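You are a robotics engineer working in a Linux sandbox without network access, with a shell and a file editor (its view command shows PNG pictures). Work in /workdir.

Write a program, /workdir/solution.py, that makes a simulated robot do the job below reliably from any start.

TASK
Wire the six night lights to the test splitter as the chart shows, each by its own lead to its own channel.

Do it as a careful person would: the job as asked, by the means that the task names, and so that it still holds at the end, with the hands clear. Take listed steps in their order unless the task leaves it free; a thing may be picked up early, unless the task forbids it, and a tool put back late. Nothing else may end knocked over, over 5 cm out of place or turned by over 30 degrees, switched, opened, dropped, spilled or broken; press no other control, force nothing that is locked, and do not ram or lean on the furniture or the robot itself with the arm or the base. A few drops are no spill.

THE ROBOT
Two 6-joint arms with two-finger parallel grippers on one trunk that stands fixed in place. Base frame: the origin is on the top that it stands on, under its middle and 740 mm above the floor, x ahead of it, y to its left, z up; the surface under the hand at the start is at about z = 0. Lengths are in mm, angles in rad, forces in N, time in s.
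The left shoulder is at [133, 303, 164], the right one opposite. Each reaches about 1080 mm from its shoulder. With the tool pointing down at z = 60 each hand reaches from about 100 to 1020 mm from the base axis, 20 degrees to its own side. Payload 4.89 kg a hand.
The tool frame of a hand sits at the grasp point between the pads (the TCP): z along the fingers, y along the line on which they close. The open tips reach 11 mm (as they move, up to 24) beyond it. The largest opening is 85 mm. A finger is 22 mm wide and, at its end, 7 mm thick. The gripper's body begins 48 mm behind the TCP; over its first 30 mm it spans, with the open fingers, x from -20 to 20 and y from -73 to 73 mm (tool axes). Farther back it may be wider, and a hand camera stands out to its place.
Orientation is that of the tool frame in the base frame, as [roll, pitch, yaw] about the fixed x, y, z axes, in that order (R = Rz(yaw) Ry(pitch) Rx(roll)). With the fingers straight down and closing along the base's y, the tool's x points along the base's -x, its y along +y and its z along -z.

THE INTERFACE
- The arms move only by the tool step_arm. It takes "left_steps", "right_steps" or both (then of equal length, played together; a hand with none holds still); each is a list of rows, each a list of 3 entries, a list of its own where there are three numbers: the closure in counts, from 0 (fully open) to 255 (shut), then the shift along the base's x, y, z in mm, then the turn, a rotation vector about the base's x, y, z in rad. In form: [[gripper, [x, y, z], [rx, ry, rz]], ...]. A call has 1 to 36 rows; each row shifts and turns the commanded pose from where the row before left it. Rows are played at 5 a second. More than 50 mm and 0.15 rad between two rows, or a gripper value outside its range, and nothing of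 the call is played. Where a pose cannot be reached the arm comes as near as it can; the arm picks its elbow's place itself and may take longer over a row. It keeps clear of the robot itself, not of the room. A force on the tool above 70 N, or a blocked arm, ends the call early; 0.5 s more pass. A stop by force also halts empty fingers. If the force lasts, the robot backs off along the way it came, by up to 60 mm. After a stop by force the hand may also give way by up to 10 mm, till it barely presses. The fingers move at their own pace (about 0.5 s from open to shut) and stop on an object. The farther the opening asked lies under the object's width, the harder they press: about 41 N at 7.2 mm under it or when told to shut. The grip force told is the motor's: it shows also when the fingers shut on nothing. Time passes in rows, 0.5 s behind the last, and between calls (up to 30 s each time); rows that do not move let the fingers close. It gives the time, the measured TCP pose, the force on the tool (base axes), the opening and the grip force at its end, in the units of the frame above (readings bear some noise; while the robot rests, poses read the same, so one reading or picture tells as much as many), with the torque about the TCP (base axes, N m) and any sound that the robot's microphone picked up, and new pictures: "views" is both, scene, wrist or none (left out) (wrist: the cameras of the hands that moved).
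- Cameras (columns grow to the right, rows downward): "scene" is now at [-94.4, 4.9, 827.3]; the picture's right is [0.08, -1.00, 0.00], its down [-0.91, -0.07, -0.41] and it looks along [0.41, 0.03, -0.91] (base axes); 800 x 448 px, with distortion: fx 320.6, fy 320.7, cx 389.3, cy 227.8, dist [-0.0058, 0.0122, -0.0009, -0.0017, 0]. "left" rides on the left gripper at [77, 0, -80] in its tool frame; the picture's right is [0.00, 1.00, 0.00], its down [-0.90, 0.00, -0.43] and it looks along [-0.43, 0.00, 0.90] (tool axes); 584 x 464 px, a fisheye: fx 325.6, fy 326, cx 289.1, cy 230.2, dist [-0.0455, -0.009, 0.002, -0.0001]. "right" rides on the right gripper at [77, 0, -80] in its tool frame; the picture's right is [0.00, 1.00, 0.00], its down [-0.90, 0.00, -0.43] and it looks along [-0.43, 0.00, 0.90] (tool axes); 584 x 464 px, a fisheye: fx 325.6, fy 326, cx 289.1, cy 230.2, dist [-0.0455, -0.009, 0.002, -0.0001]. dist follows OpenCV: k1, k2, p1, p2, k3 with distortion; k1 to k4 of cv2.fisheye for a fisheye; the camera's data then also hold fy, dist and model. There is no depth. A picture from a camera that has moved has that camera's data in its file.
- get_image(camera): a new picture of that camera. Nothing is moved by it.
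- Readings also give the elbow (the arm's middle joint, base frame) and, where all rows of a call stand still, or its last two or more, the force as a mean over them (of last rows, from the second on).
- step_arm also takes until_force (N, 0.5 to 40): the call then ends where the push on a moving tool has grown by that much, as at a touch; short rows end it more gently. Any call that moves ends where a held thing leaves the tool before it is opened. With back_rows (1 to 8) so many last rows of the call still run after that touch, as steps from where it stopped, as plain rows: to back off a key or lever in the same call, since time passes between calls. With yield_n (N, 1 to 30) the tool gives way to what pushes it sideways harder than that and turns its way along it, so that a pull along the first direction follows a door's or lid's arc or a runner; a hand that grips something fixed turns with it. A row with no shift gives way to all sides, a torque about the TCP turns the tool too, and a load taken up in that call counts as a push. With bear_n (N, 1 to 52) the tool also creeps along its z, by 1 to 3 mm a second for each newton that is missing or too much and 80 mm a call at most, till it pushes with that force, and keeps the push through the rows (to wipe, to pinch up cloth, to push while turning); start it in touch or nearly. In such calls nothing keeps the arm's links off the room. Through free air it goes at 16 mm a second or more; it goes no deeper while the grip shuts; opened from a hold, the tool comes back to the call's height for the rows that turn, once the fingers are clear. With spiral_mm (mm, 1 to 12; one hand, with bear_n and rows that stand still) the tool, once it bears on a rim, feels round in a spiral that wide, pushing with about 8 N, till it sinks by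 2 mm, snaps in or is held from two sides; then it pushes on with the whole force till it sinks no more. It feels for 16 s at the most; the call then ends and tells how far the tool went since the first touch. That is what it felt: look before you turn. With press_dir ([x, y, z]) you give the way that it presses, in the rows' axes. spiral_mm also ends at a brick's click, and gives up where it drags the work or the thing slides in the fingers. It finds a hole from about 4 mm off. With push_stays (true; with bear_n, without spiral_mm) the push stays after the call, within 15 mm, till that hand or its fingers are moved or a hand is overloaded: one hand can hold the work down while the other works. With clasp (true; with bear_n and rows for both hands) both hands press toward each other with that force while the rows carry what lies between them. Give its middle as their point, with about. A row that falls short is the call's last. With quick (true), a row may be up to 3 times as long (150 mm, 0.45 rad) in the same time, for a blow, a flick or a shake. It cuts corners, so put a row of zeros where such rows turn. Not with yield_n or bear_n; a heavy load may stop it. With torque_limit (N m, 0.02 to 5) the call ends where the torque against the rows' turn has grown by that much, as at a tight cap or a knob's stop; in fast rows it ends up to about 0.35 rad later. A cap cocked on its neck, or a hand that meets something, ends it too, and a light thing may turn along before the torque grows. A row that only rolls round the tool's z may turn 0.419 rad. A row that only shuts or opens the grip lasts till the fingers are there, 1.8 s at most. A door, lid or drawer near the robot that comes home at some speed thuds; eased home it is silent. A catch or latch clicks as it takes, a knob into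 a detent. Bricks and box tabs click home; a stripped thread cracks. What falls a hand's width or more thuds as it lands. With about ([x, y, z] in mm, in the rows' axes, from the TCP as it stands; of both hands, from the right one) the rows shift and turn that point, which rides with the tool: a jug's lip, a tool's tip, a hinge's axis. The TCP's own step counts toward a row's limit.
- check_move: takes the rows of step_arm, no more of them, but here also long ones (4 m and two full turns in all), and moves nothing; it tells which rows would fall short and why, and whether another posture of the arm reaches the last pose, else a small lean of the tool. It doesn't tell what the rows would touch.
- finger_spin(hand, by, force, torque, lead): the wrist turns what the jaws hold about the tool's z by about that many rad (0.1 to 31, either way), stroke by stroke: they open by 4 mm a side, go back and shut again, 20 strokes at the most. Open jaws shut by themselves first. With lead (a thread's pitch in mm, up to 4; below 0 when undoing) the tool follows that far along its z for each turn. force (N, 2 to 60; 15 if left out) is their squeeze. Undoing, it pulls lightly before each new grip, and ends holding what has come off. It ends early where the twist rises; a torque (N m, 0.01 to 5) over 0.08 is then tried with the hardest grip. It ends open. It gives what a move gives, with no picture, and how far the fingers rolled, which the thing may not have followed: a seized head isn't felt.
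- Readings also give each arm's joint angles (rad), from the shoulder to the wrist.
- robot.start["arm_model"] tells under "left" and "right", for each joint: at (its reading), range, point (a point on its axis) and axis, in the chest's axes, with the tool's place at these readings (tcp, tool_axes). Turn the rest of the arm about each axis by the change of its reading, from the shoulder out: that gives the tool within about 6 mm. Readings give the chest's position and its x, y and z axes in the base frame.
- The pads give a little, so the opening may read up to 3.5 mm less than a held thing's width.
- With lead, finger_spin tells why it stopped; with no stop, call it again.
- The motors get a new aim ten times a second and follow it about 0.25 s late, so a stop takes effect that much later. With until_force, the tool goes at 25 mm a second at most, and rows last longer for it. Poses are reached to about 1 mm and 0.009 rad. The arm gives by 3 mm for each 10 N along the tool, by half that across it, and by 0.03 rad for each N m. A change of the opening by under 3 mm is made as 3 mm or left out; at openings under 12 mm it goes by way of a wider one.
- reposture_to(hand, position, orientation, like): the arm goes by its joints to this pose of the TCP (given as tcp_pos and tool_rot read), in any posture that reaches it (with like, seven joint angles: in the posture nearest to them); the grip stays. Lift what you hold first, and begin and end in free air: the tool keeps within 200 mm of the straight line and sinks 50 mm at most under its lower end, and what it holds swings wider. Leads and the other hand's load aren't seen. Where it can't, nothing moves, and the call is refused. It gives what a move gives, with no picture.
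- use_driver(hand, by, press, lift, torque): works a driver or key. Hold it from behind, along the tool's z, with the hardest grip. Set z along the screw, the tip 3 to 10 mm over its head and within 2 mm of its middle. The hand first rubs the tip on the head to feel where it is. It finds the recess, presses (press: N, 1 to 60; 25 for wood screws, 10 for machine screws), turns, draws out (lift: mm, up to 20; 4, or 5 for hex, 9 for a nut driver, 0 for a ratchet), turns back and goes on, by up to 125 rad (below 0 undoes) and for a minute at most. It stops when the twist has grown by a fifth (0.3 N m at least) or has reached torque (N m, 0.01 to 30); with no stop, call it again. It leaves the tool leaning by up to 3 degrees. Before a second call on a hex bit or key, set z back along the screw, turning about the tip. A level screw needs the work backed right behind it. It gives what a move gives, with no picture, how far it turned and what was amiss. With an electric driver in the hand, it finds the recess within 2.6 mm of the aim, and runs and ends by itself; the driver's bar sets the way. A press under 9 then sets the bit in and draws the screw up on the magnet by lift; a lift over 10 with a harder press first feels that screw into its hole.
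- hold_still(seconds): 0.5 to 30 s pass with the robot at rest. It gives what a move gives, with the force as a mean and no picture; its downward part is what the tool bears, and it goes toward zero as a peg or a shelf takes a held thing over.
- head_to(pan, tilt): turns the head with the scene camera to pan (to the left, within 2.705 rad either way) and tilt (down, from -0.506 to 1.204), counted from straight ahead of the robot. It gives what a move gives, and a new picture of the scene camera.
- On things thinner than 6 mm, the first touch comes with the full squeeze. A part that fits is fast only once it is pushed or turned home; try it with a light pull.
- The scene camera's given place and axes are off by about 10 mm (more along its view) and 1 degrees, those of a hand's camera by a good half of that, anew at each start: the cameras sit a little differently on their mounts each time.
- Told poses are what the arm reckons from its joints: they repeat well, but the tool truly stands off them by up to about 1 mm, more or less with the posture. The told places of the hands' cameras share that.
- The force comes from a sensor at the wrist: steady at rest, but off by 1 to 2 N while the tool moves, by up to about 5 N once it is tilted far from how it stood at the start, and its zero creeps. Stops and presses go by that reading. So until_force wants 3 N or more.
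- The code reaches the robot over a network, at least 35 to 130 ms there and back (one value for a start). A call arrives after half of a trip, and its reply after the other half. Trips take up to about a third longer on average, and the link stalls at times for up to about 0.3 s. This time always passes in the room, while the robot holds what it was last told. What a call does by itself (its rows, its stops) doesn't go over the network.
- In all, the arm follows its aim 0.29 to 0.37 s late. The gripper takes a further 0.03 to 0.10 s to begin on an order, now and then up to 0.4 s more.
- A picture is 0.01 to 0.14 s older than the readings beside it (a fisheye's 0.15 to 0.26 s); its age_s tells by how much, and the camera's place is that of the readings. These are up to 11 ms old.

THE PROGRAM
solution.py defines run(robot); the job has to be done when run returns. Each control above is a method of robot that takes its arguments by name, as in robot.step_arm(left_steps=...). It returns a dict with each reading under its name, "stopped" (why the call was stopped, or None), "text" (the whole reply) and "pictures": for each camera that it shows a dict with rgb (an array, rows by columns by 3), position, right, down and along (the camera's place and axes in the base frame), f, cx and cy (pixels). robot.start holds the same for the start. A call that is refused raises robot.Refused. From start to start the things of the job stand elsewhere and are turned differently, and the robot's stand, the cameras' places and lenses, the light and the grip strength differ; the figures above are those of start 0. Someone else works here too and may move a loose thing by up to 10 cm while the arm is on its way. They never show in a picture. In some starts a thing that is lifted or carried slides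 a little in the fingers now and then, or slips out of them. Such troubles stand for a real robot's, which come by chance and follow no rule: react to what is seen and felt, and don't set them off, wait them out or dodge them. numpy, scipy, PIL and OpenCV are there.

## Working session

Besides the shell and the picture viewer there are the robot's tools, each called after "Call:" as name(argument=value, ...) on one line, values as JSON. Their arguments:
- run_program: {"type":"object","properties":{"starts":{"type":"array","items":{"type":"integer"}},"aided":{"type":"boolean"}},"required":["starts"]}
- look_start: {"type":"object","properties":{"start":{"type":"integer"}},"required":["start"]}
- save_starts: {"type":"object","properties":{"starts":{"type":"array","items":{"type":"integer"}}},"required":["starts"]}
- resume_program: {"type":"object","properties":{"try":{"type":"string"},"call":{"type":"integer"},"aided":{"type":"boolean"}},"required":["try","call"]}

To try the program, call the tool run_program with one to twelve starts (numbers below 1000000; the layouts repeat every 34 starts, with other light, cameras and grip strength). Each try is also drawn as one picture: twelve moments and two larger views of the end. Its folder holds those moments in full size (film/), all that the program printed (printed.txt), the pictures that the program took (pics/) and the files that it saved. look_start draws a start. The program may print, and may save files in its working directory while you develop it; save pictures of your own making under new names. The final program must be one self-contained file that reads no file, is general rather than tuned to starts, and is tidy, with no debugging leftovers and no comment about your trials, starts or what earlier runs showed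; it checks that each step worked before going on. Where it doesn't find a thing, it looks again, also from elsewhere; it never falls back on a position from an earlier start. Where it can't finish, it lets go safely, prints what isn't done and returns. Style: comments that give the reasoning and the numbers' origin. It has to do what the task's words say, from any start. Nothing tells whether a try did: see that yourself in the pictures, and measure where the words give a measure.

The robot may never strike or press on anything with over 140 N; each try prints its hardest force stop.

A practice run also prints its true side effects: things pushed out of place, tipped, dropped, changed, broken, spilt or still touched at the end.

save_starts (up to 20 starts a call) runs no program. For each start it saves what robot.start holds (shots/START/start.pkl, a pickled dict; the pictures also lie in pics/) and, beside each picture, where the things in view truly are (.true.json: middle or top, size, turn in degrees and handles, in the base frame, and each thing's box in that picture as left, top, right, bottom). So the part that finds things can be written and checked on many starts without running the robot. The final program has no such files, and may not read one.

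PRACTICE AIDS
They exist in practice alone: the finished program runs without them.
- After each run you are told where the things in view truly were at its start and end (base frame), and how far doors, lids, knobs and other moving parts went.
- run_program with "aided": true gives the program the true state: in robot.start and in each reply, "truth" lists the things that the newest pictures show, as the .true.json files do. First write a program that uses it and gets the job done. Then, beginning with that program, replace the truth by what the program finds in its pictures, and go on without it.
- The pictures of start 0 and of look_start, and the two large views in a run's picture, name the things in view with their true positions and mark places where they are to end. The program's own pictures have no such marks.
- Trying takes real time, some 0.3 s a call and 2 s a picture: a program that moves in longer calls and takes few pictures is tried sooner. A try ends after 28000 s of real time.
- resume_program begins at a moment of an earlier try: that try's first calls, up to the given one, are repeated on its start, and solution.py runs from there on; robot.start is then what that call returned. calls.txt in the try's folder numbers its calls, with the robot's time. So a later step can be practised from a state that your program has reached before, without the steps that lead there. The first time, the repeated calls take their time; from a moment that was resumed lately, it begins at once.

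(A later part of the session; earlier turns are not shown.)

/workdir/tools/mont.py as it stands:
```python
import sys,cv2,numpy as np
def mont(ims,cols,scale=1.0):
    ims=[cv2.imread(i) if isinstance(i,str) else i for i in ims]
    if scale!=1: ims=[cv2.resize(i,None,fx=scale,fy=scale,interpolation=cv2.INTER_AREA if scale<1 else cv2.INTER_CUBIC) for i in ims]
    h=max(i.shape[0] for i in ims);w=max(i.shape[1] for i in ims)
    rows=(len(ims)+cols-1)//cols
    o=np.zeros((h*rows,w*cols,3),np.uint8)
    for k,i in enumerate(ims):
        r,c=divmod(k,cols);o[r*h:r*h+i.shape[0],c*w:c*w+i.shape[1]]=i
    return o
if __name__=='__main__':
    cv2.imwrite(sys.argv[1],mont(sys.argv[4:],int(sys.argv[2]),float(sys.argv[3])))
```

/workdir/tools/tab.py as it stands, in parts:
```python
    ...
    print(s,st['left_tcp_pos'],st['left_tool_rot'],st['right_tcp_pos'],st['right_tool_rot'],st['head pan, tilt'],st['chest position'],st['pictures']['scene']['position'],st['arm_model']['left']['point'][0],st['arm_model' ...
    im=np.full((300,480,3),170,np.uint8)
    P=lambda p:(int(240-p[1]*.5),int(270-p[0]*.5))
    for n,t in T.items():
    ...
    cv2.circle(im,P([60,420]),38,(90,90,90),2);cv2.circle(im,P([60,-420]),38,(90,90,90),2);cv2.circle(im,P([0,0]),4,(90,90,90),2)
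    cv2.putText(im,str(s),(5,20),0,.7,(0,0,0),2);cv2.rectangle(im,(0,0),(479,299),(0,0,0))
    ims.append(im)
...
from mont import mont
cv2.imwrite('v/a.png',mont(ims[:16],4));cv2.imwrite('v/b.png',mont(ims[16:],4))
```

View /workdir/v/a.png

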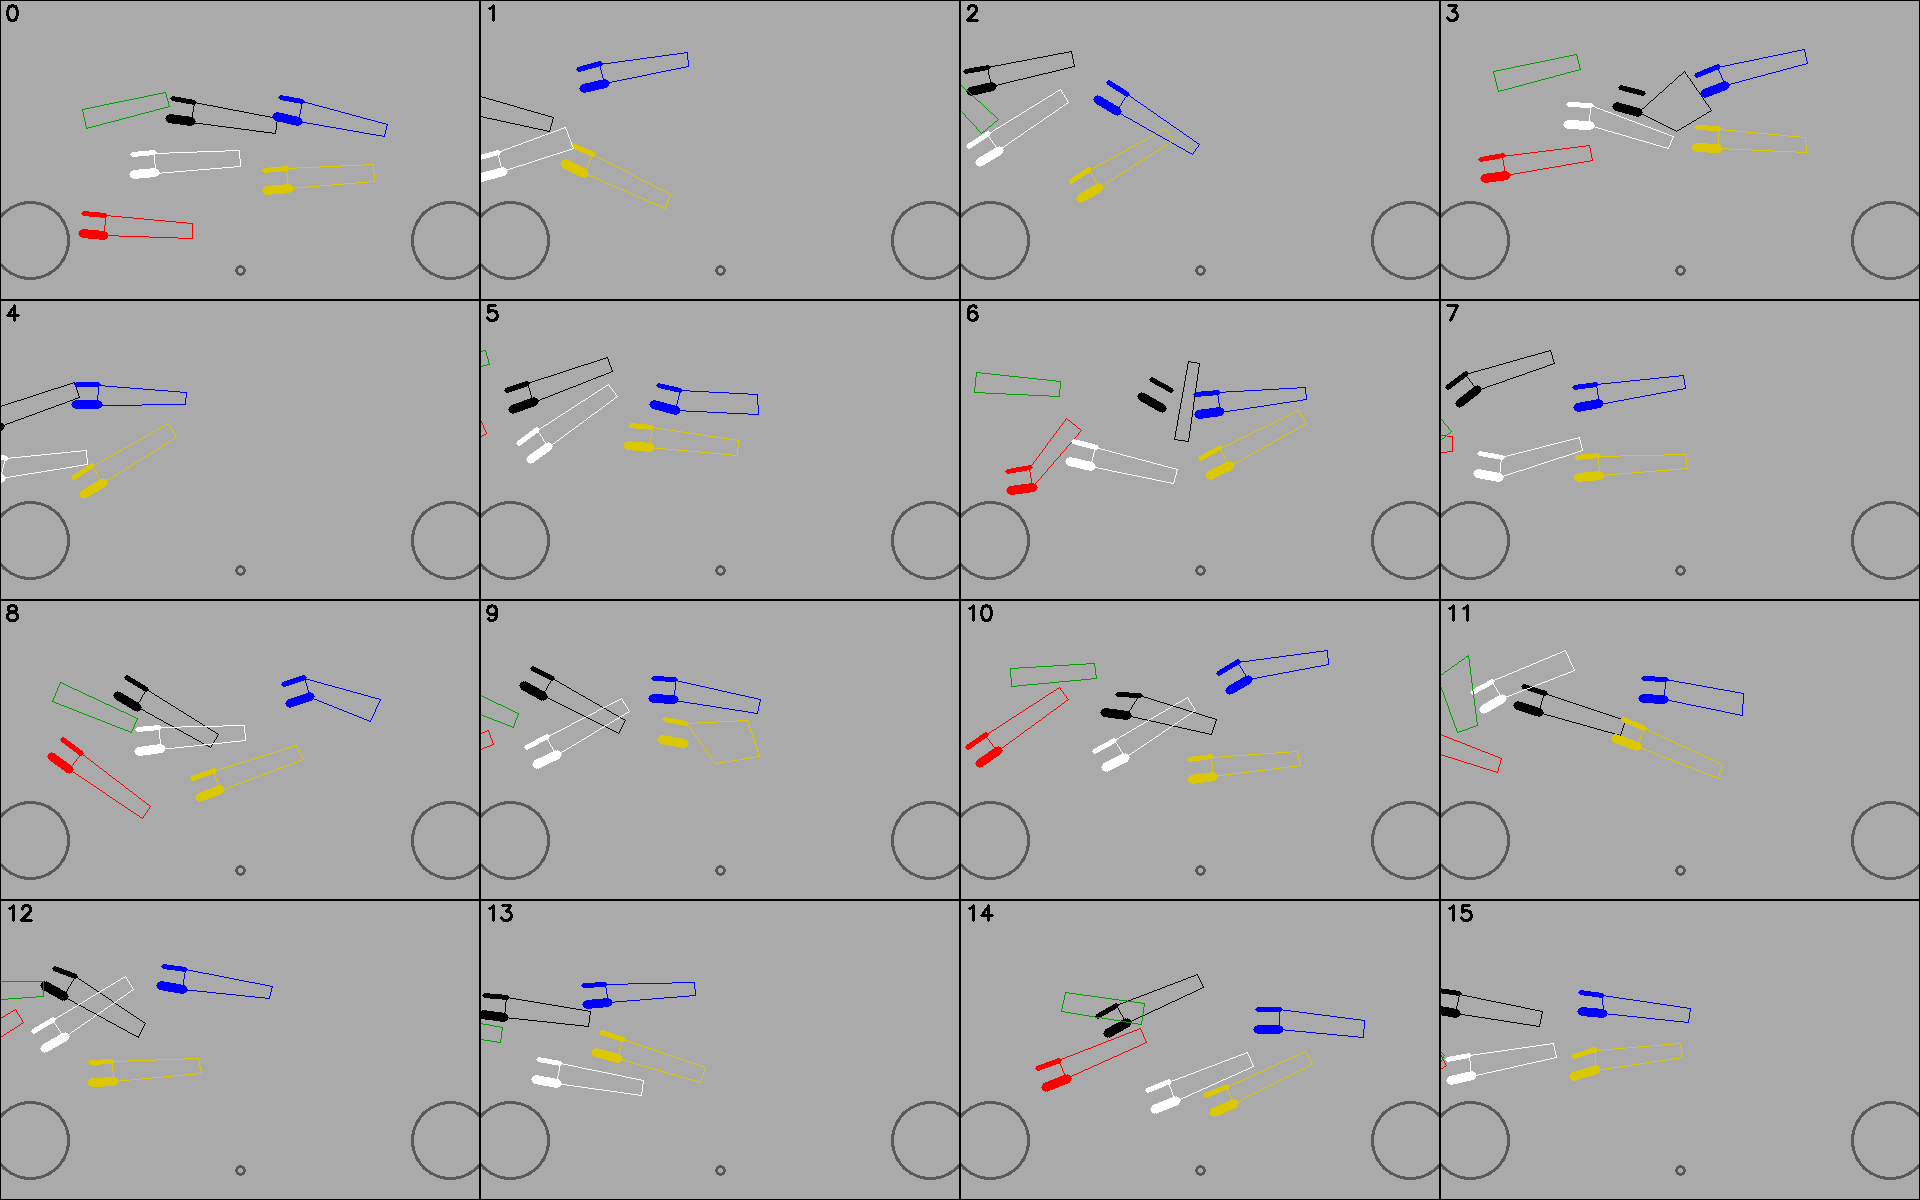

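```bash
cd /workdir; sed -i 's/P=lambda p:(int(240-p\[1\]\*.5),int(270-p\[0\]\*.5))/P=lambda p:(int(340-p[1]*.35),int(200-p[0]*.35))/; s/(300,480,3)/(220,480,3)/; s/,38,/,27,/g; s/(479,299)/(479,219)/; s/ims\[:16\]/ims/; s/^    print(s,st.*//' tools/tab.py; python3 tools/tab.py; python3 - <<'E'
import json,numpy as np
for s in range(34):
    T={}
    for c in ['scene','left','right']:
        for t in json.load(open(f'shots/{s}/pics/000_{c}.true.json'))['things']:
            T[t['name']]=t
    print(s,' '.join(f"{n.split()[0][:3]}{n.split()[1][0]}({t['centre'][0]:.0f},{t['centre'][1]:.0f},{t['centre'][2]:.0f},{t['yaw']:.0f},{t['tilt']})" for n,t in sorted(T.items()) if 'flat' in n))
E
```

```text
{'blue flat plug', 'blue round plug', 'black lead', 'black flat plug', 'white lead', 'yellow round plug', 'white round plug', 'red lead', 'black round plug', 'red round plug', 'green lead', 'yellow lead', 'yellow flat plug', 'white flat plug', 'red flat plug', 'blue lead'}
0 blaf(300,119,6,171,90) bluf(302,-95,6,169,91) redf(71,293,6,176,90) whif(193,191,6,-177,90) yelf(161,-76,6,-175,90)
1 blaf(317,528,6,166,90) bluf(368,251,6,-166,90) redf(173,736,6,164,90) whif(191,455,6,-164,90) yelf(203,291,6,155,90)
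2 blaf(362,437,6,-168,90) bluf(329,185,6,149,90) redf(200,681,6,-179,90) whif(227,421,6,-147,90) yelf(154,220,6,-149,90)
3 blaf(321,105,6,167,90) bluf(361,-70,6,-157,90) redf(186,369,6,-171,90) whif(290,202,6,178,90) yelf(244,-54,6,176,90)
4 blaf(280,500,6,-161,90) bluf(331,306,6,178,90) redf(54,727,6,173,90) whif(189,499,6,167,90) yelf(163,293,6,-149,90)
5 blaf(329,393,6,-160,90) bluf(325,110,6,166,90) redf(189,645,6,-156,90) whif(234,361,6,-145,90) yelf(247,162,6,174,90)
6 blaf(335,96,6,151,90) bluf(314,-19,6,-174,90) redf(162,356,6,-172,90) whif(212,239,6,167,90) yelf(199,-40,6,-152,90)
7 blaf(347,423,6,-144,90) bluf(329,183,6,-171,90) redf(235,652,6,179,90) whif(189,383,6,172,90) yelf(187,182,6,-177,90)
8 blaf(337,225,6,150,90) bluf(340,-120,6,-163,90) redf(214,359,6,145,90) whif(240,180,6,-175,88) yelf(153,60,6,-161,90)
9 blaf(358,373,6,152,90) bluf(342,113,6,176,90) redf(189,640,6,-163,90) whif(221,346,6,-155,90) yelf(257,94,6,172,90)
10 blaf(312,168,6,171,89) bluf(370,-78,6,-149,90) redf(226,422,6,-144,90) whif(215,169,6,-152,90) yelf(184,-5,6,-174,90)
11 blaf(322,303,6,163,90) bluf(342,53,6,176,90) redf(254,553,6,161,90) whif(332,374,6,-149,90) yelf(255,107,6,157,91)
12 blaf(358,371,7,149,90) bluf(365,136,6,172,90) redf(192,601,6,-149,90) whif(255,370,6,-151,90) yelf(176,274,6,-176,90)
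13 blaf(308,453,6,173,90) bluf(333,245,6,-174,90) redf(96,707,6,146,90) whif(177,347,6,170,90) yelf(229,226,6,164,90)
14 blaf(284,165,6,-149,90) bluf(281,-137,6,179,90) redf(174,287,6,-157,90) whif(130,69,6,-158,90) yelf(124,-48,6,-155,90)
15 blaf(317,470,6,170,90) bluf(315,175,6,177,90) redf(119,642,6,-155,90) whif(184,437,6,-169,90) yelf(194,190,6,-164,90)
16 blaf(280,106,6,161,90) bluf(310,-167,6,-174,90) redf(192,311,6,-165,90) whif(158,138,6,169,90) yelf(162,-79,6,-163,90)
17 blaf(344,490,6,149,90) bluf(329,240,6,174,90) redf(138,709,6,-173,90) whif(234,459,6,150,90) yelf(228,283,6,166,90)
18 blaf(329,509,6,-168,90) bluf(363,246,6,-153,90) redf(164,702,6,179,90) whif(222,483,6,175,90) yelf(221,233,6,179,90)
19 blaf(342,362,6,-154,90) bluf(365,186,6,-147,90) redf(177,628,6,-166,90) whif(253,429,6,-162,90) yelf(251,152,6,161,90)
20 blaf(371,228,6,166,90) bluf(339,-106,6,168,90) redf(219,420,6,152,90) whif(200,211,6,178,90) yelf(165,-1,6,161,90)
21 blaf(348,206,6,-155,90) bluf(327,-59,6,-168,90) redf(201,387,6,-164,90) whif(202,147,6,-153,90) yelf(155,58,6,-175,90)
22 blaf(358,441,6,-152,90) bluf(355,237,6,-153,90) redf(251,686,6,-157,90) whif(185,425,6,-167,90) yelf(203,230,6,159,90)
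23 blaf(370,528,6,-168,90) bluf(356,212,6,-178,90) redf(152,728,6,154,90) whif(235,385,6,-168,90) yelf(170,292,6,-164,90)
24 blaf(330,207,6,152,90) bluf(373,-123,6,-156,90) redf(222,362,6,173,90) whif(220,95,6,-145,88) yelf(224,-59,6,-166,90)
25 blaf(380,509,6,-179,89) bluf(367,187,6,-165,90) redf(136,659,6,-156,90) whif(223,384,6,-176,90) yelf(149,373,6,174,90)
26 blaf(311,197,6,-167,90) bluf(306,-142,6,155,90) redf(115,291,6,-143,90) whif(154,104,6,154,90) yelf(203,-129,6,176,90)
27 blaf(264,78,6,-177,90) bluf(317,-139,6,179,90) redf(198,315,6,169,90) whif(159,42,6,-158,90) yelf(189,-122,6,-177,90)
28 blaf(365,329,6,154,90) bluf(345,109,6,165,90) redf(154,651,6,-147,90) whif(188,315,6,-160,90) yelf(189,171,6,-162,90)
29 blaf(330,333,6,150,90) bluf(365,133,6,-171,90) redf(212,666,6,-175,90) whif(231,430,6,165,90) yelf(174,176,6,170,90)
30 blaf(325,123,6,-177,90) bluf(342,-52,6,-178,90) redf(237,370,6,-170,90) whif(208,87,6,174,90) yelf(223,-71,6,-173,90)
31 blaf(349,94,6,-160,90) bluf(320,-101,6,-161,90) redf(229,381,6,-150,90) whif(176,119,6,179,90) yelf(257,-33,6,-152,90)
32 blaf(320,517,6,155,90) bluf(361,274,6,-155,90) redf(118,682,6,-170,90) whif(224,408,6,-176,90) yelf(166,307,6,167,90)
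33 blaf(372,201,6,151,90) bluf(340,-46,6,175,90) redf(165,363,6,-155,90) whif(194,133,6,-161,90) yelf(184,-8,6,-171,90)
```

View /workdir/v/a.png

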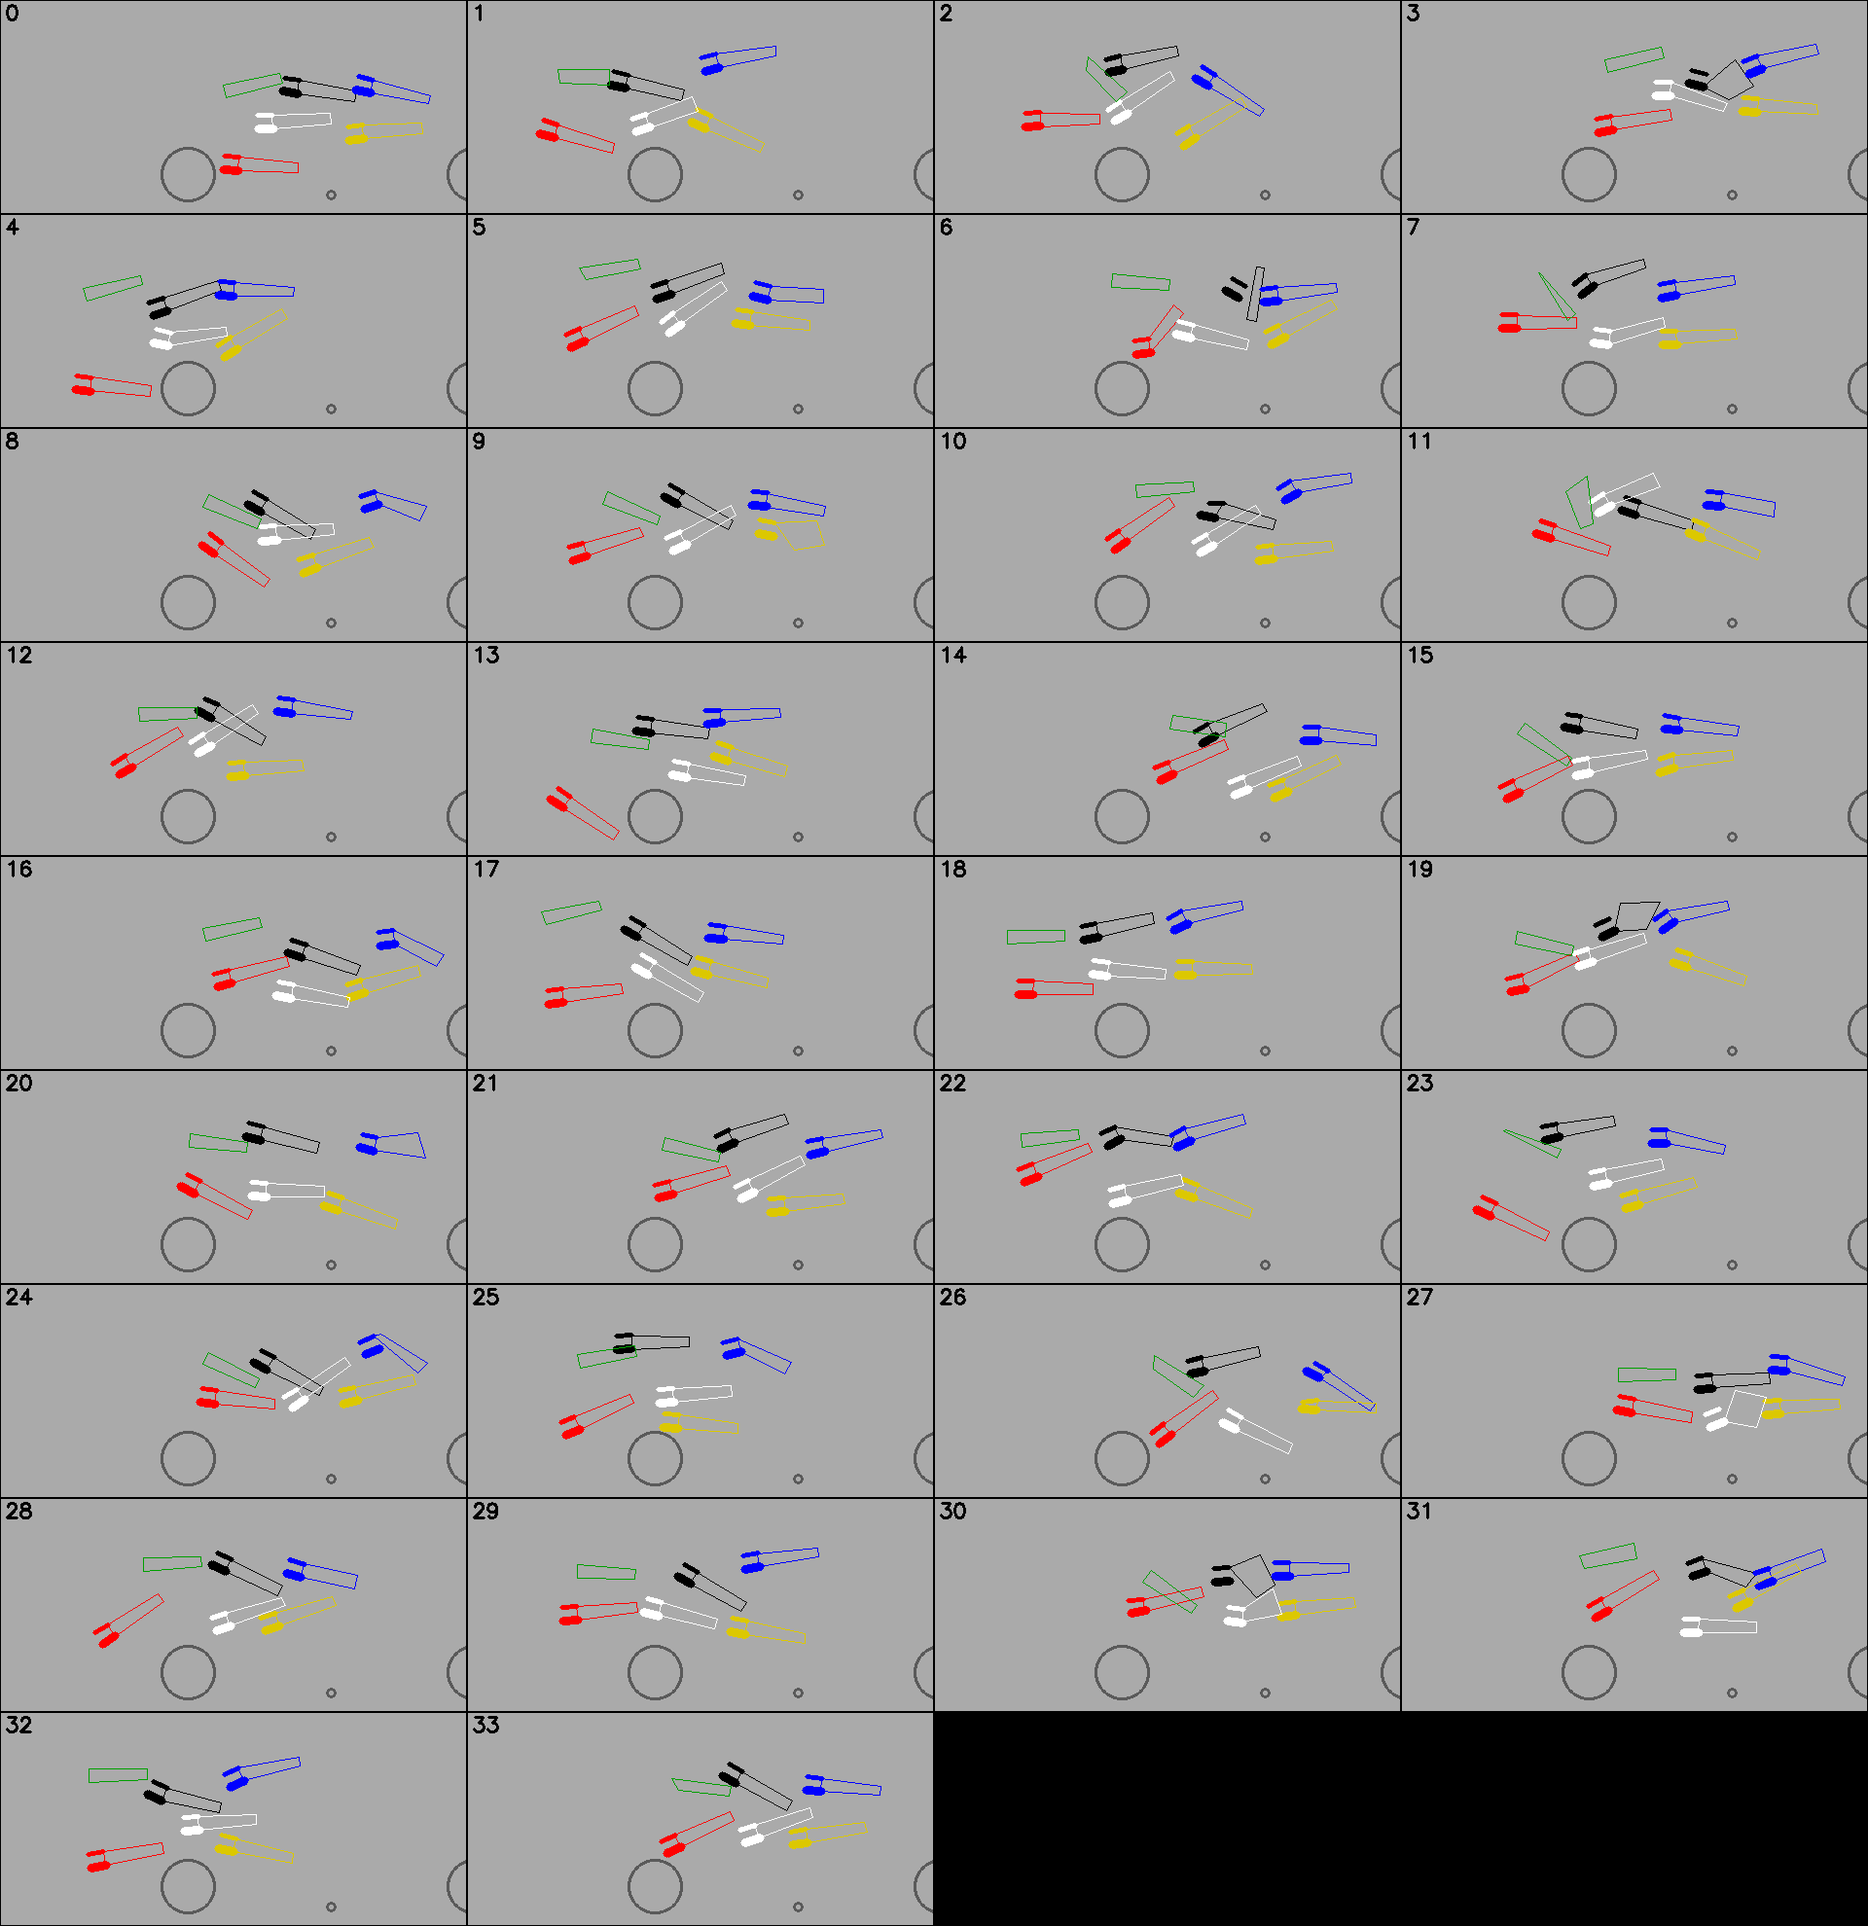

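```bash
cd /workdir; cat > tools/cam.py <<'E'
import numpy as np, cv2, json, pickle
def load(path):
    p=json.load(open(path+'.json'))
    for k in ('position','right','down','along','dist'): p[k]=np.array(p[k],float)
    p['rgb']=cv2.imread(path+'.png')[:,:,::-1].copy()
    return p
def R_of(p):
    R=np.stack([p['right'],p['down'],p['along']],1); u,_,vt=np.linalg.svd(R); return u@vt
def K_of(p): return np.array([[p['f'],0,p['cx']],[0,p['fy'],p['cy']],[0,0,1.]])
def rays(p,uv):
    uv=np.asarray(uv,float).reshape(-1,1,2)
    if p['model']=='fisheye': n=cv2.fisheye.undistortPoints(uv,K_of(p),p['dist'][:4])
    else: n=cv2.undistortPoints(uv,K_of(p),p['dist'])
    d=np.c_[n.reshape(-1,2),np.ones(len(uv))]@R_of(p).T
    return d/np.linalg.norm(d,axis=1,keepdims=True)
def on_z(p,uv,z):
    d=rays(p,uv);return p['position']+d*((z-p['position'][2])/d[:,2:3])
def project(p,X):
    X=np.asarray(X,float);c=(X-p['position'])@R_of(p)
    x,y,z=c[...,0],c[...,1],c[...,2];k=p['dist']
    if p['model']=='fisheye':
        r=np.hypot(x,y);t=np.arctan2(r,z);s=t*(1+k[0]*t**2+k[1]*t**4+k[2]*t**6+k[3]*t**8)/np.maximum(r,1e-9)
        u,v=x*s,y*s
    else:
        a,b=x/z,y/z;r2=a*a+b*b;g=1+k[0]*r2+k[1]*r2**2+k[4]*r2**3
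        u=a*g+2*k[2]*a*b+k[3]*(r2+2*a*a);v=b*g+k[2]*(r2+2*b*b)+2*k[3]*a*b
    return np.stack([p['f']*u+p['cx'],p['fy']*v+p['cy']],-1)
def plane(p,o,eu,ev,w,h,interp=cv2.INTER_CUBIC):
    u,v=np.meshgrid(np.arange(w),np.arange(h))
    X=np.array(o,float)+u[...,None]*np.array(eu,float)+v[...,None]*np.array(ev,float)
    m=project(p,X).astype(np.float32)
    return cv2.remap(p['rgb'],m[...,0],m[...,1],interp)
def tri(ps,uvs):
    A=np.zeros((3,3));b=np.zeros(3)
    for p,uv in zip(ps,uvs):
        d=rays(p,[uv])[0];M=np.eye(3)-np.outer(d,d);A+=M;b+=M@p['position']
    X=np.linalg.solve(A,b)
    return X,[np.round(project(p,X)-uv,1) for p,uv in zip(ps,uvs)]
E
python3 - <<'E'
import sys;sys.path.insert(0,'tools')
from cam import *
p=load('shots/0/pics/000_scene')
print(on_z(p,[(372,181),(242,188),(503,195),(345,174),(400,175)],20))
r=load('shots/0/pics/000_right')
print(tri([p,r],[(345,173),(411,106)]),tri([p,r],[(400,175),(256,104)]))
cv2.imwrite('v/a.png',cv2.resize(p['rgb'][130:210,230:520,::-1],None,fx=6,fy=6,interpolation=cv2.INTER_CUBIC))
E
cat > solution.py <<'E'
import numpy as np
from scipy.spatial.transform import Rotation as Rot
def pose(r,h): return np.array(r[h+'_tcp_pos']),Rot.from_euler('xyz',r[h+'_tool_rot'])
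def ori(yaw,tilt=0):
    return Rot.from_euler('z',np.radians(yaw))*Rot.from_euler('y',-np.radians(tilt))*Rot.from_matrix(np.diag([-1.,1,-1]))
def run(robot):
    last=[robot.start]
    def go(h,p,R,g=0,views='wrist'):
        p0,R0=pose(last[0],h);d=np.array(p)-p0;w=(R*R0.inv()).as_rotvec()
        n=int(max(np.linalg.norm(d)/40,np.linalg.norm(w)/.12))+1
        rows=[[g,(d/n).tolist(),(w/n).tolist()]]*n+[[g,[0,0,0],[0,0,0]]]*2
        c=robot.check_move(**{h+'_steps':rows});print(c['text'])
        r=robot.step_arm(**{h+'_steps':rows},views=views);last[0]=r
        print(p,r['text']);return r
    r=go('right',[330,32,300],ori(0))
    print(r.keys())
    go('right',[330,60,120],ori(0))
    go('right',[360,60,50],ori(0,0))
    go('right',[350,60,70],ori(0,35))
    go('right',[350,-90,70],ori(0,35))
    go('right',[350,-200,70],ori(0,35))
    go('right',[330,-200,60],ori(0,0))
    go('right',[310,-95,50],ori(80,0))
    go('right',[310,-95,50],ori(80,0),g=180)
    go('right',[310,-95,50],ori(80,0),g=255)
    go('right',[330,-200,200],ori(0,0))
    go('left',[330,300,200],ori(0,0))
    go('left',[350,300,70],ori(0,35))
    go('left',[350,200,70],ori(0,35),views='both')
    go('left',[350,400,100],ori(-60,35),views='both')
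E
```

```text
[[ 413.49727523   94.3880852    20.        ]
 [ 360.83827284  469.993132     20.        ]
 [ 394.90174223 -288.6932983    20.        ]
 [ 431.74887473  177.00252594   20.        ]
 [ 440.66976156   13.25344828   20.        ]]
(array([410.14709395, 164.71370099,  54.12125242]), [array([1.8, 0.9]), array([4.9, 2. ])]) (array([411.70779357,   6.71992259,  66.03099812]), [array([ 2.2, -0.3]), array([ 6.4, -1.3])])
```

View /workdir/v/a.png

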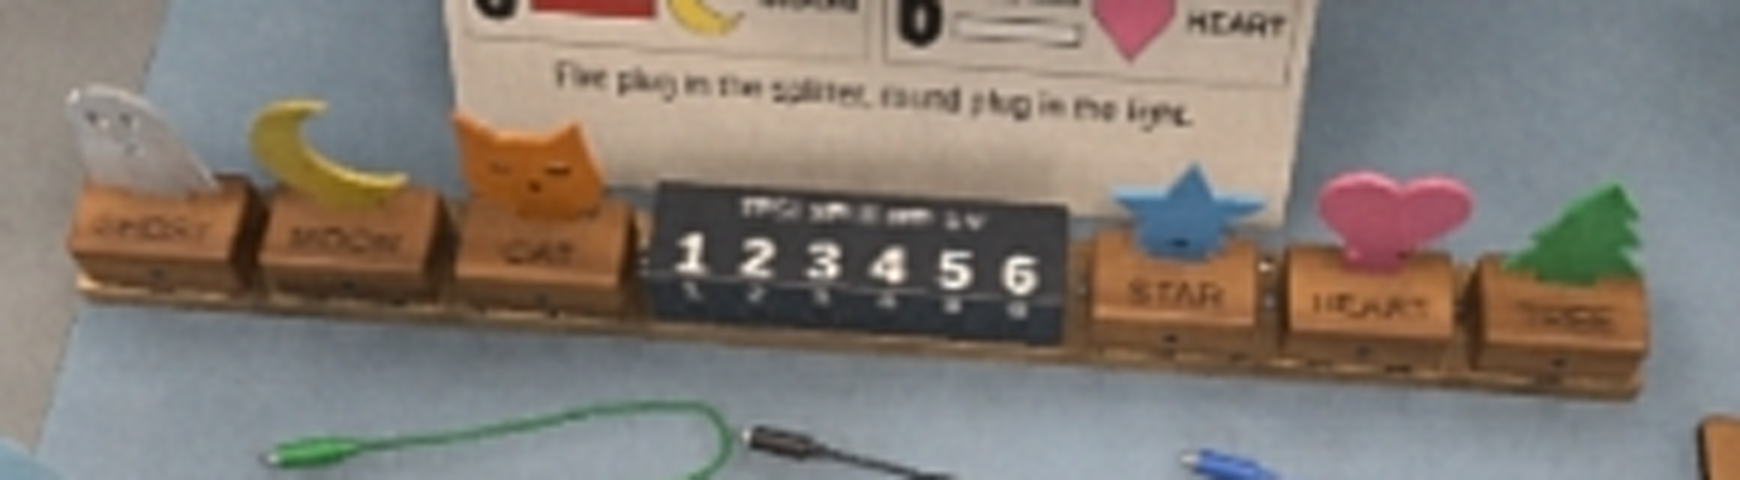

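```bash
cd /workdir; sed -i 's/\[360,60,50\]/[345,60,50]/' solution.py
```

```text
(no output)
```

Call:
run_program(starts=[0], aided=true)

```text
start 0: the program ran to its end; ended at 32 s after 30 calls; force stops 0; side effects: none; picture: runs/003_start0/film.png
truly, at the start (base frame, mm): black lead middle [301.0, 2.0, 2.0]; black flat plug middle [300.0, 119.0, 6.0], turned 171.0 degrees; black round plug middle [339.0, 113.0, 6.0], turned 171.0 degrees; red lead middle [84.0, 177.0, 2.0]; red flat plug middle [71.0, 293.0, 6.0], turned 176.0 degrees; red round plug middle [111.0, 291.0, 6.0], turned 176.0 degrees; blue lead middle [298.0, -212.0, 2.0]; blue flat plug middle [302.0, -95.0, 6.0], turned 169.0 degrees; blue round plug middle [341.0, -103.0, 6.0], turned 168.0 degrees; yellow lead middle [191.0, -189.0, 2.0]; yellow flat plug middle [161.0, -76.0, 6.0], turned -175.0 degrees; yellow round plug middle [201.0, -72.0, 6.0], turned -175.0 degrees; white lead middle [219.0, 77.0, 2.0]; white flat plug middle [193.0, 191.0, 6.0], turned -177.0 degrees; white round plug middle [233.0, 193.0, 6.0], turned -177.0 degrees; green lead middle [324.0, 220.0, 2.0]
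truly, at the end (base frame, mm): black lead middle [301.0, 2.0, 2.0]; black flat plug middle [300.0, 119.0, 6.0], turned 171.0 degrees; black round plug middle [339.0, 113.0, 6.0], turned 171.0 degrees; red lead middle [84.0, 177.0, 2.0]; blue lead middle [298.0, -212.0, 2.0]; blue flat plug middle [302.0, -95.0, 6.0], turned 169.0 degrees; blue round plug middle [341.0, -103.0, 6.0], turned 168.0 degrees; yellow lead middle [191.0, -189.0, 2.0]; yellow flat plug middle [161.0, -76.0, 6.0], turned -175.0 degrees; yellow round plug middle [201.0, -72.0, 6.0], turned -175.0 degrees; white lead middle [219.0, 77.0, 2.0]; white flat plug middle [193.0, 191.0, 6.0], turned -177.0 degrees; white round plug middle [233.0, 193.0, 6.0], turned -177.0 degrees; green lead middle [324.0, 220.0, 2.0]; green flat plug middle [278.0, 327.0, 6.0], turned -167.0 degrees; green round plug middle [317.0, 336.0, 6.0], turned -167.0 degrees
.874, 1.564, 0.286]
right_elbow: [-88.0, -456.1, 561.0]
left joints allow a turn about the tool's z of: [2.967, -3.142]
chest position: [-0.1, 0.1, 164.0]
chest axes: [[1.0, 0.0, 0.0], [0.0, 1.0, 0.0], [0.0, 0.0, 1.0]]
head pan, tilt: [0.075, 1.15]
left hand would fall short: row 1, 2, 3 (row 1: the arm would meet the robot's body; short by 33.0 mm and 0.07 rad; another posture of the arm reaches the last pose)
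[350, 200, 70] clock: 30.4
left_tcp_pos: [343.6, 297.9, 110.8]
left_tool_rot: [-3.142, 0.419, -3.142]
left_ft_force: [-2.6, -1.3, -0.8]
left_wrist_torque: [0.17, -0.41, 0.06]
left_width: 85.3
left_grasp_force: 0.0
left_joint angles: [-0.066, -0.583, 0.0, 2.773, 2.608, 1.545, -0.059]
left_elbow: [-173.0, 398.0, 519.0]
left hand out of reach, approached as far as the arm can: row 1 (row 1: the arm would meet the robot's body; short by 33.0 mm and 0.07 rad)
right_tcp_pos: [330.0, -199.0, 200.4]
right_tool_rot: [3.134, -0.003, -3.141]
right_ft_force: [0.2, -0.1, -0.3]
right_wrist_torque: [0.01, 0.04, -0.01]
right_width: 85.3
right_grasp_force: 0.1
right_joint angles: [0.286, -0.365, 0.0, 2.243, 1.874, 1.564, 0.286]
right_elbow: [-87.0, -456.2, 561.0]
left joints allow a turn about the tool's z of: [2.967, -2.967]
chest position: [-0.1, 0.1, 164.0]
chest axes: [[1.0, 0.0, 0.0], [0.0, 1.0, 0.0], [0.0, 0.0, 1.0]]
head pan, tilt: [0.075, 1.15]
left hand would fall short: row 1, 2, 3, 4, 5, 6, 7, 8, 9 (row 1: the arm would meet the robot's body; short by 11.0 mm and 0.122 rad; another posture of the arm reaches the last pose)
[350, 400, 100] clock: 31.5
left_tcp_pos: [343.6, 297.9, 110.8]
left_tool_rot: [-3.142, 0.419, -3.142]
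left_ft_force: [-2.7, -0.7, -0.6]
left_wrist_torque: [0.1, -0.42, 0.03]
left_width: 85.3
left_grasp_force: 0.0
left_joint angles: [-0.066, -0.583, 0.0, 2.773, 2.608, 1.545, -0.059]
left_elbow: [-173.0, 398.0, 519.0]
left hand out of reach, approached as far as the arm can: row 1 (row 1: the arm would meet the robot's body; short by 11.0 mm and 0.122 rad)
right_tcp_pos: [330.0, -199.0, 200.4]
right_tool_rot: [3.134, -0.003, -3.141]
right_ft_force: [0.1, -0.1, -0.1]
right_wrist_torque: [0.0, 0.03, -0.01]
right_width: 85.3
right_grasp_force: 0.1
right_joint angles: [0.286, -0.365, 0.0, 2.243, 1.874, 1.564, 0.286]
right_elbow: [-87.0, -456.2, 561.0]
left joints allow a turn about the tool's z of: [2.967, -2.967]
chest position: [-0.1, 0.1, 164.0]
chest axes: [[1.0, 0.0, 0.0], [0.0, 1.0, 0.0], [0.0, 0.0, 1.0]]
head pan, tilt: [0.075, 1.15]
```

```bash
cd /workdir; ls runs/003_start0 runs/003_start0/*/; cat runs/003_start0/calls.txt | cut -c1-200 | head -20; grep -v -e chest -e head -e elbow runs/003_start0/printed.txt | grep -v "^left_" | head -70; python3 tools/mont.py v/a.png 3 1 $(ls runs/003_start0/pics/*right.png | head -12 | tail -11)
```

```text
runs/003_start0:
calls.txt
film
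film.png
pics
printed.txt
solution.py

runs/003_start0/film/:
00_0s.png
01_6s.png
02_6s.png
03_12s.png
04_19s.png
05_19s.png
06_25s.png
07_25s.png
08_30s.png
09_31s.png
10_31s.png
11_32s.png

runs/003_start0/pics/:
000_left.json
000_left.png
000_right.json
000_right.png
000_scene.json
000_scene.png
002_right.json
002_right.png
004_right.json
004_right.png
006_right.json
006_right.png
009_right.json
009_right.png
011_right.json
011_right.png
013_right.json
013_right.png
016_right.json
016_right.png
018_right.json
018_right.png
021_right.json
021_right.png
023_right.json
023_right.png
025_right.json
025_right.png
028_left.json
028_left.png
030_left.json
030_left.png
032_left.json
032_left.png
032_scene.json
032_scene.png
034_left.json
034_left.png
034_scene.json
034_scene.png
1 0.1 s check_move
2 2.0 s step_arm
3 2.1 s check_move
4 4.3 s step_arm
5 4.4 s check_move
6 6.0 s step_arm
7 6.1 s check_move
8 8.5 s step_arm
9 8.6 s check_move
10 10.5 s step_arm
11 10.6 s check_move
12 12.4 s step_arm
13 12.5 s check_move
14 14.9 s step_arm
15 15.0 s check_move
16 18.6 s step_arm
17 18.7 s check_move
18 20.0 s step_arm
19 20.1 s check_move
20 21.5 s step_arm
every row is in reach
[330, 32, 300] clock: 2.0
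right_tcp_pos: [330.1, 31.6, 300.6]
right_tool_rot: [3.141, 0.0, 3.141]
right_ft_force: [0.4, -0.4, -0.3]
right_mean force: [-0.3, -0.37, -0.14]
right_wrist_torque: [0.05, 0.07, 0.0]
right_width: 85.3
right_grasp_force: 0.0
right_joint angles: [0.775, 0.045, 0.0, 1.642, 1.689, 1.571, 0.775]
right joints allow a turn about the tool's z of: [2.269, -3.84]
every row is in reach
[330, 60, 120] clock: 4.3
right_tcp_pos: [329.7, 60.0, 119.6]
right_tool_rot: [3.141, 0.0, 3.141]
right_ft_force: [0.5, 0.1, 0.2]
right_mean force: [0.45, 0.24, -0.29]
right_wrist_torque: [-0.01, 0.07, 0.0]
right_width: 85.3
right_grasp_force: 0.0
right_joint angles: [0.813, 0.251, 0.0, 1.897, 2.149, 1.571, 0.813]
right joints allow a turn about the tool's z of: [2.094, -3.84]
every row is in reach
[345, 60, 50] clock: 6.0
right_tcp_pos: [345.2, 60.0, 50.4]
right_tool_rot: [3.141, 0.0, 3.141]
right_ft_force: [0.1, -0.3, 0.1]
right_mean force: [0.31, 0.0, -0.16]
right_wrist_torque: [0.03, 0.01, 0.01]
right_width: 85.3
right_grasp_force: 0.1
right_joint angles: [0.792, 0.374, 0.0, 1.948, 2.321, 1.571, 0.792]
right joints allow a turn about the tool's z of: [2.269, -3.84]
every row is in reach
[350, 60, 70] clock: 8.5
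right_tcp_pos: [350.0, 60.2, 69.9]
right_tool_rot: [-3.142, 0.609, -3.14]
right_ft_force: [0.7, 0.2, -1.8]
right_mean force: [0.64, 0.32, -1.14]
right_wrist_torque: [-0.05, -0.08, -0.07]
right_width: 85.3
right_grasp_force: 0.1
right_joint angles: [0.997, 0.405, 0.0, 2.128, 2.896, 2.072, 0.901]
right joints allow a turn about the tool's z of: [2.094, -3.84]
every row is in reach
[350, -90, 70] clock: 10.5
right_tcp_pos: [349.7, -89.3, 70.2]
right_tool_rot: [-3.138, 0.609, 3.141]
right_ft_force: [0.6, 0.4, -1.4]
right_mean force: [0.47, -0.39, -1.44]
right_wrist_torque: [-0.06, -0.05, -0.08]
right_width: 85.3
right_grasp_force: 0.1
right_joint angles: [0.766, 0.204, 0.0, 2.508, 3.175, 1.983, 0.67]
right joints allow a turn about the tool's z of: [2.269, -3.665]
every row is in reach
[350, -200, 70] clock: 12.4
right_tcp_pos: [350.2, -200.6, 69.8]
right_tool_rot: [-3.141, 0.618, 3.142]
right_ft_force: [0.8, 0.5, -1.7]
right_mean force: [0.62, -0.27, -1.05]
right_wrist_torque: [-0.07, -0.05, -0.08]
right_width: 85.3
right_grasp_force: 0.0
right_joint angles: [0.443, 0.072, 0.0, 2.772, 3.414, 1.82, 0.368]
right joints allow a turn about the tool's z of: [2.618, -3.316]
every row is in reach
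[330, -200, 60] clock: 14.9
right_tcp_pos: [329.6, -199.7, 60.1]
right_tool_rot: [3.138, -0.002, -3.14]
```

View /workdir/v/a.png

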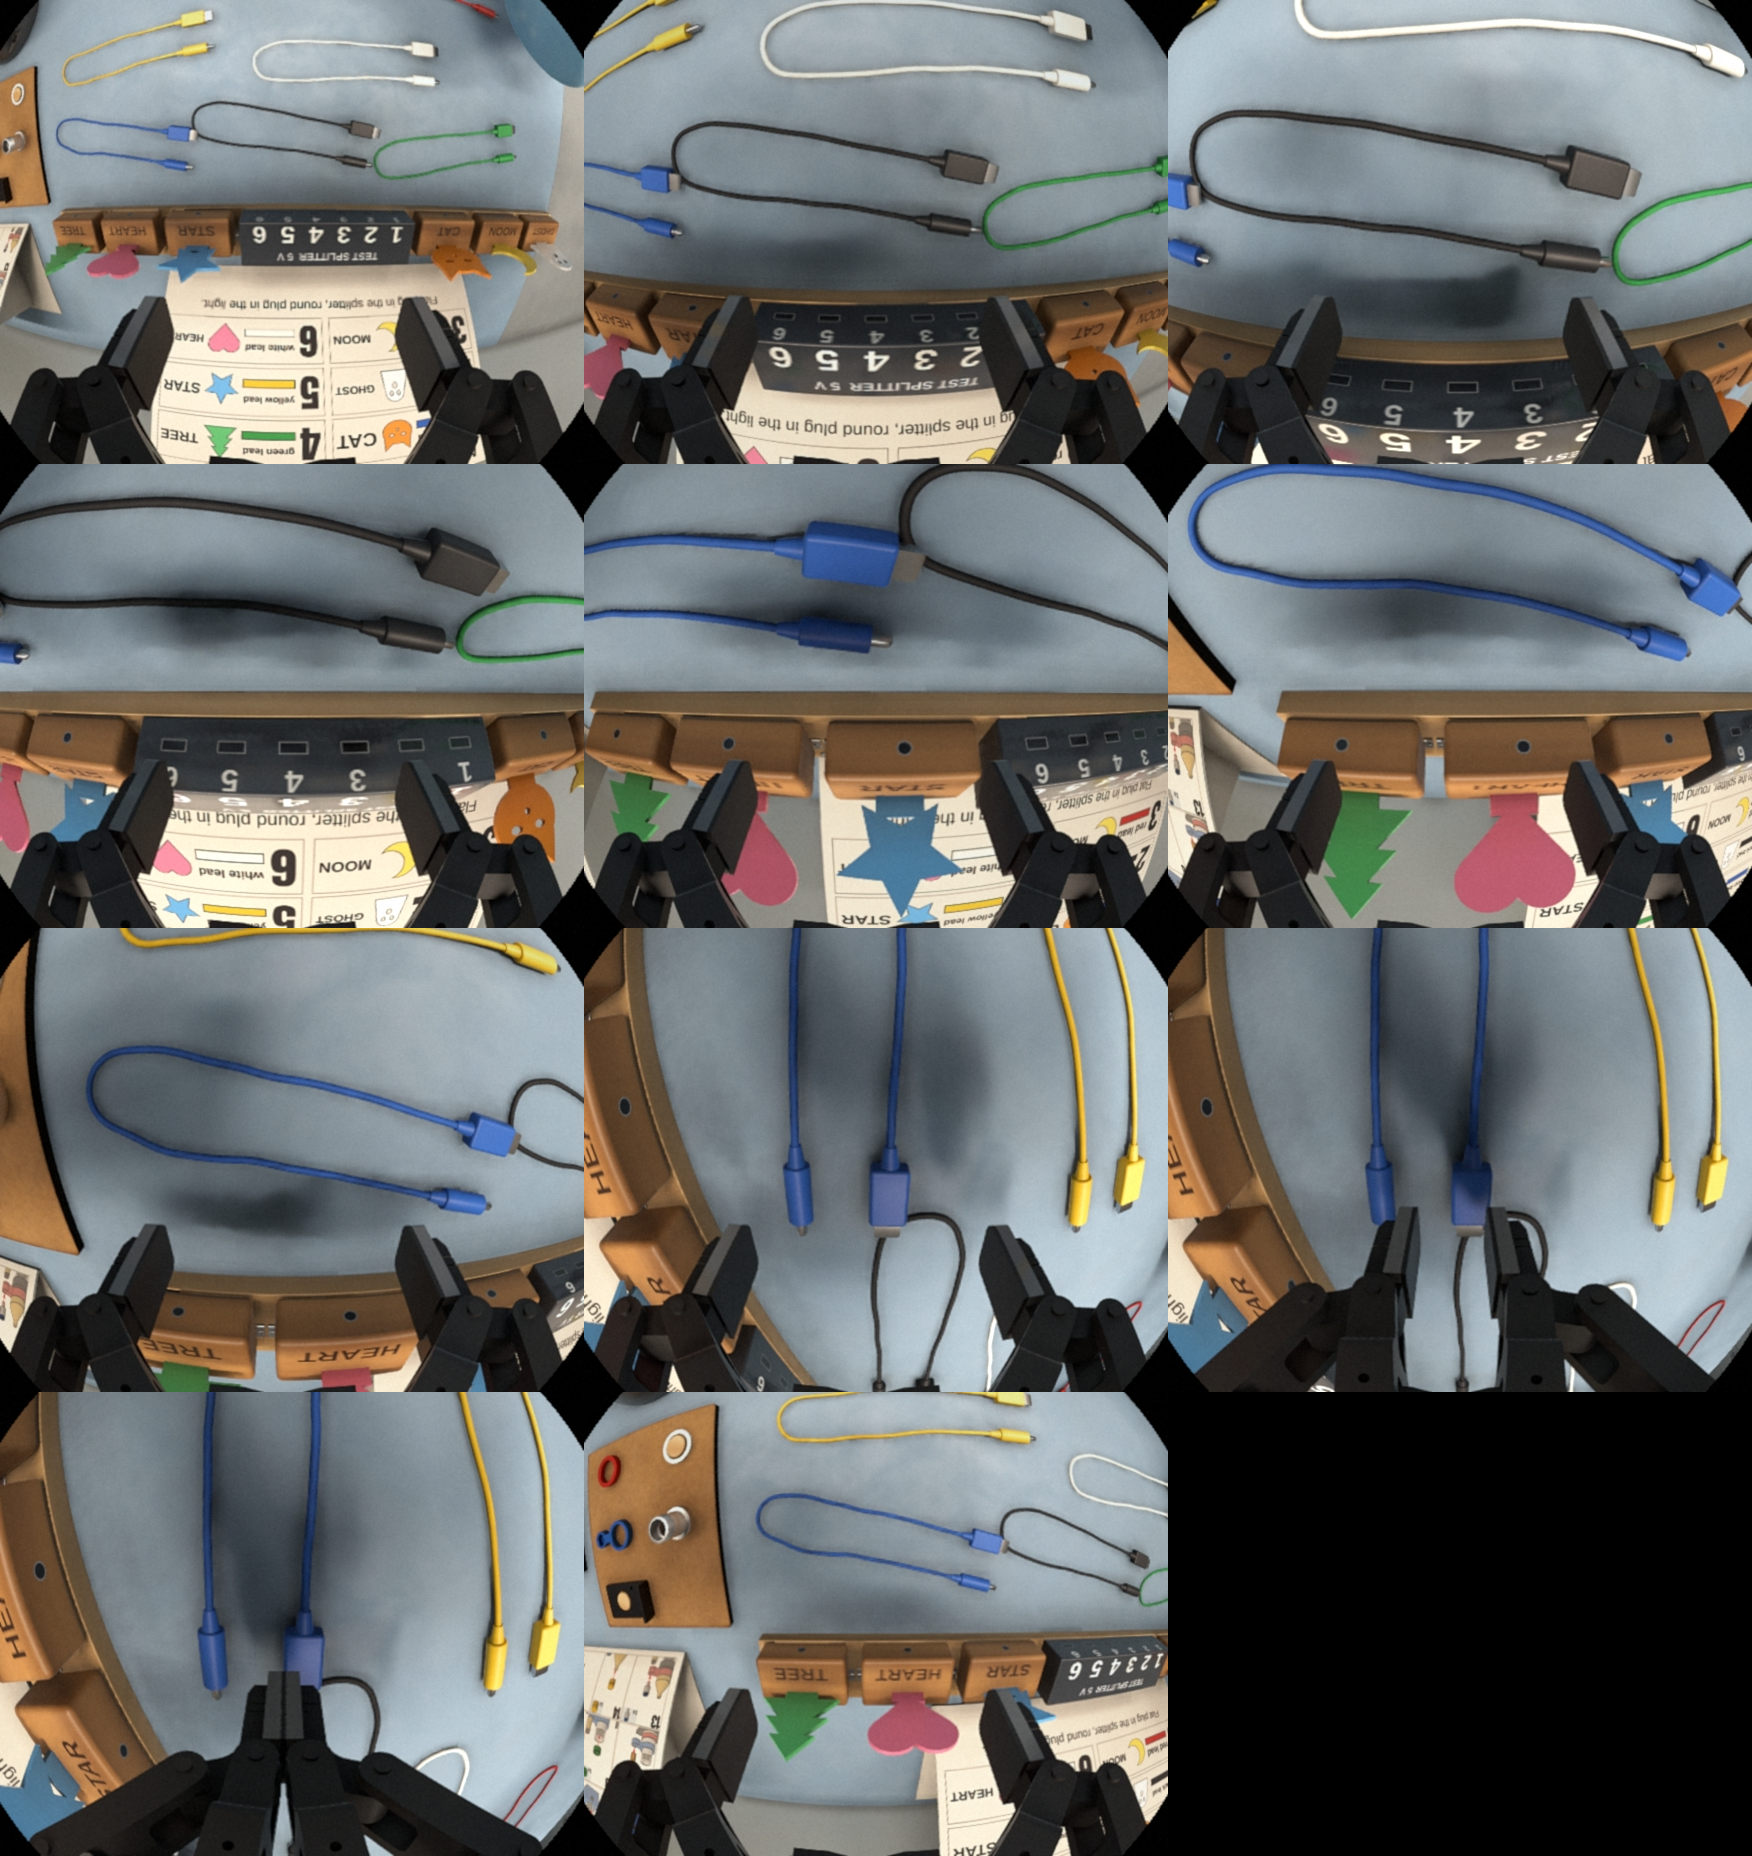

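```bash
cd /workdir; python3 - <<'E'
import sys;sys.path.insert(0,'tools')
from cam import *
from mont import mont
D='runs/003_start0/pics/'
a=[cv2.resize(cv2.imread(D+n+'_right.png')[y:y+h,x:x+w],None,fx=4,fy=4,interpolation=cv2.INTER_CUBIC) for n,x,y,w,h in [('009',100,220,420,130),('011',100,220,420,130),('011',100,40,420,160)]]
cv2.imwrite('v/a.png',mont(a,1))
E
```

```text
(no output)
```

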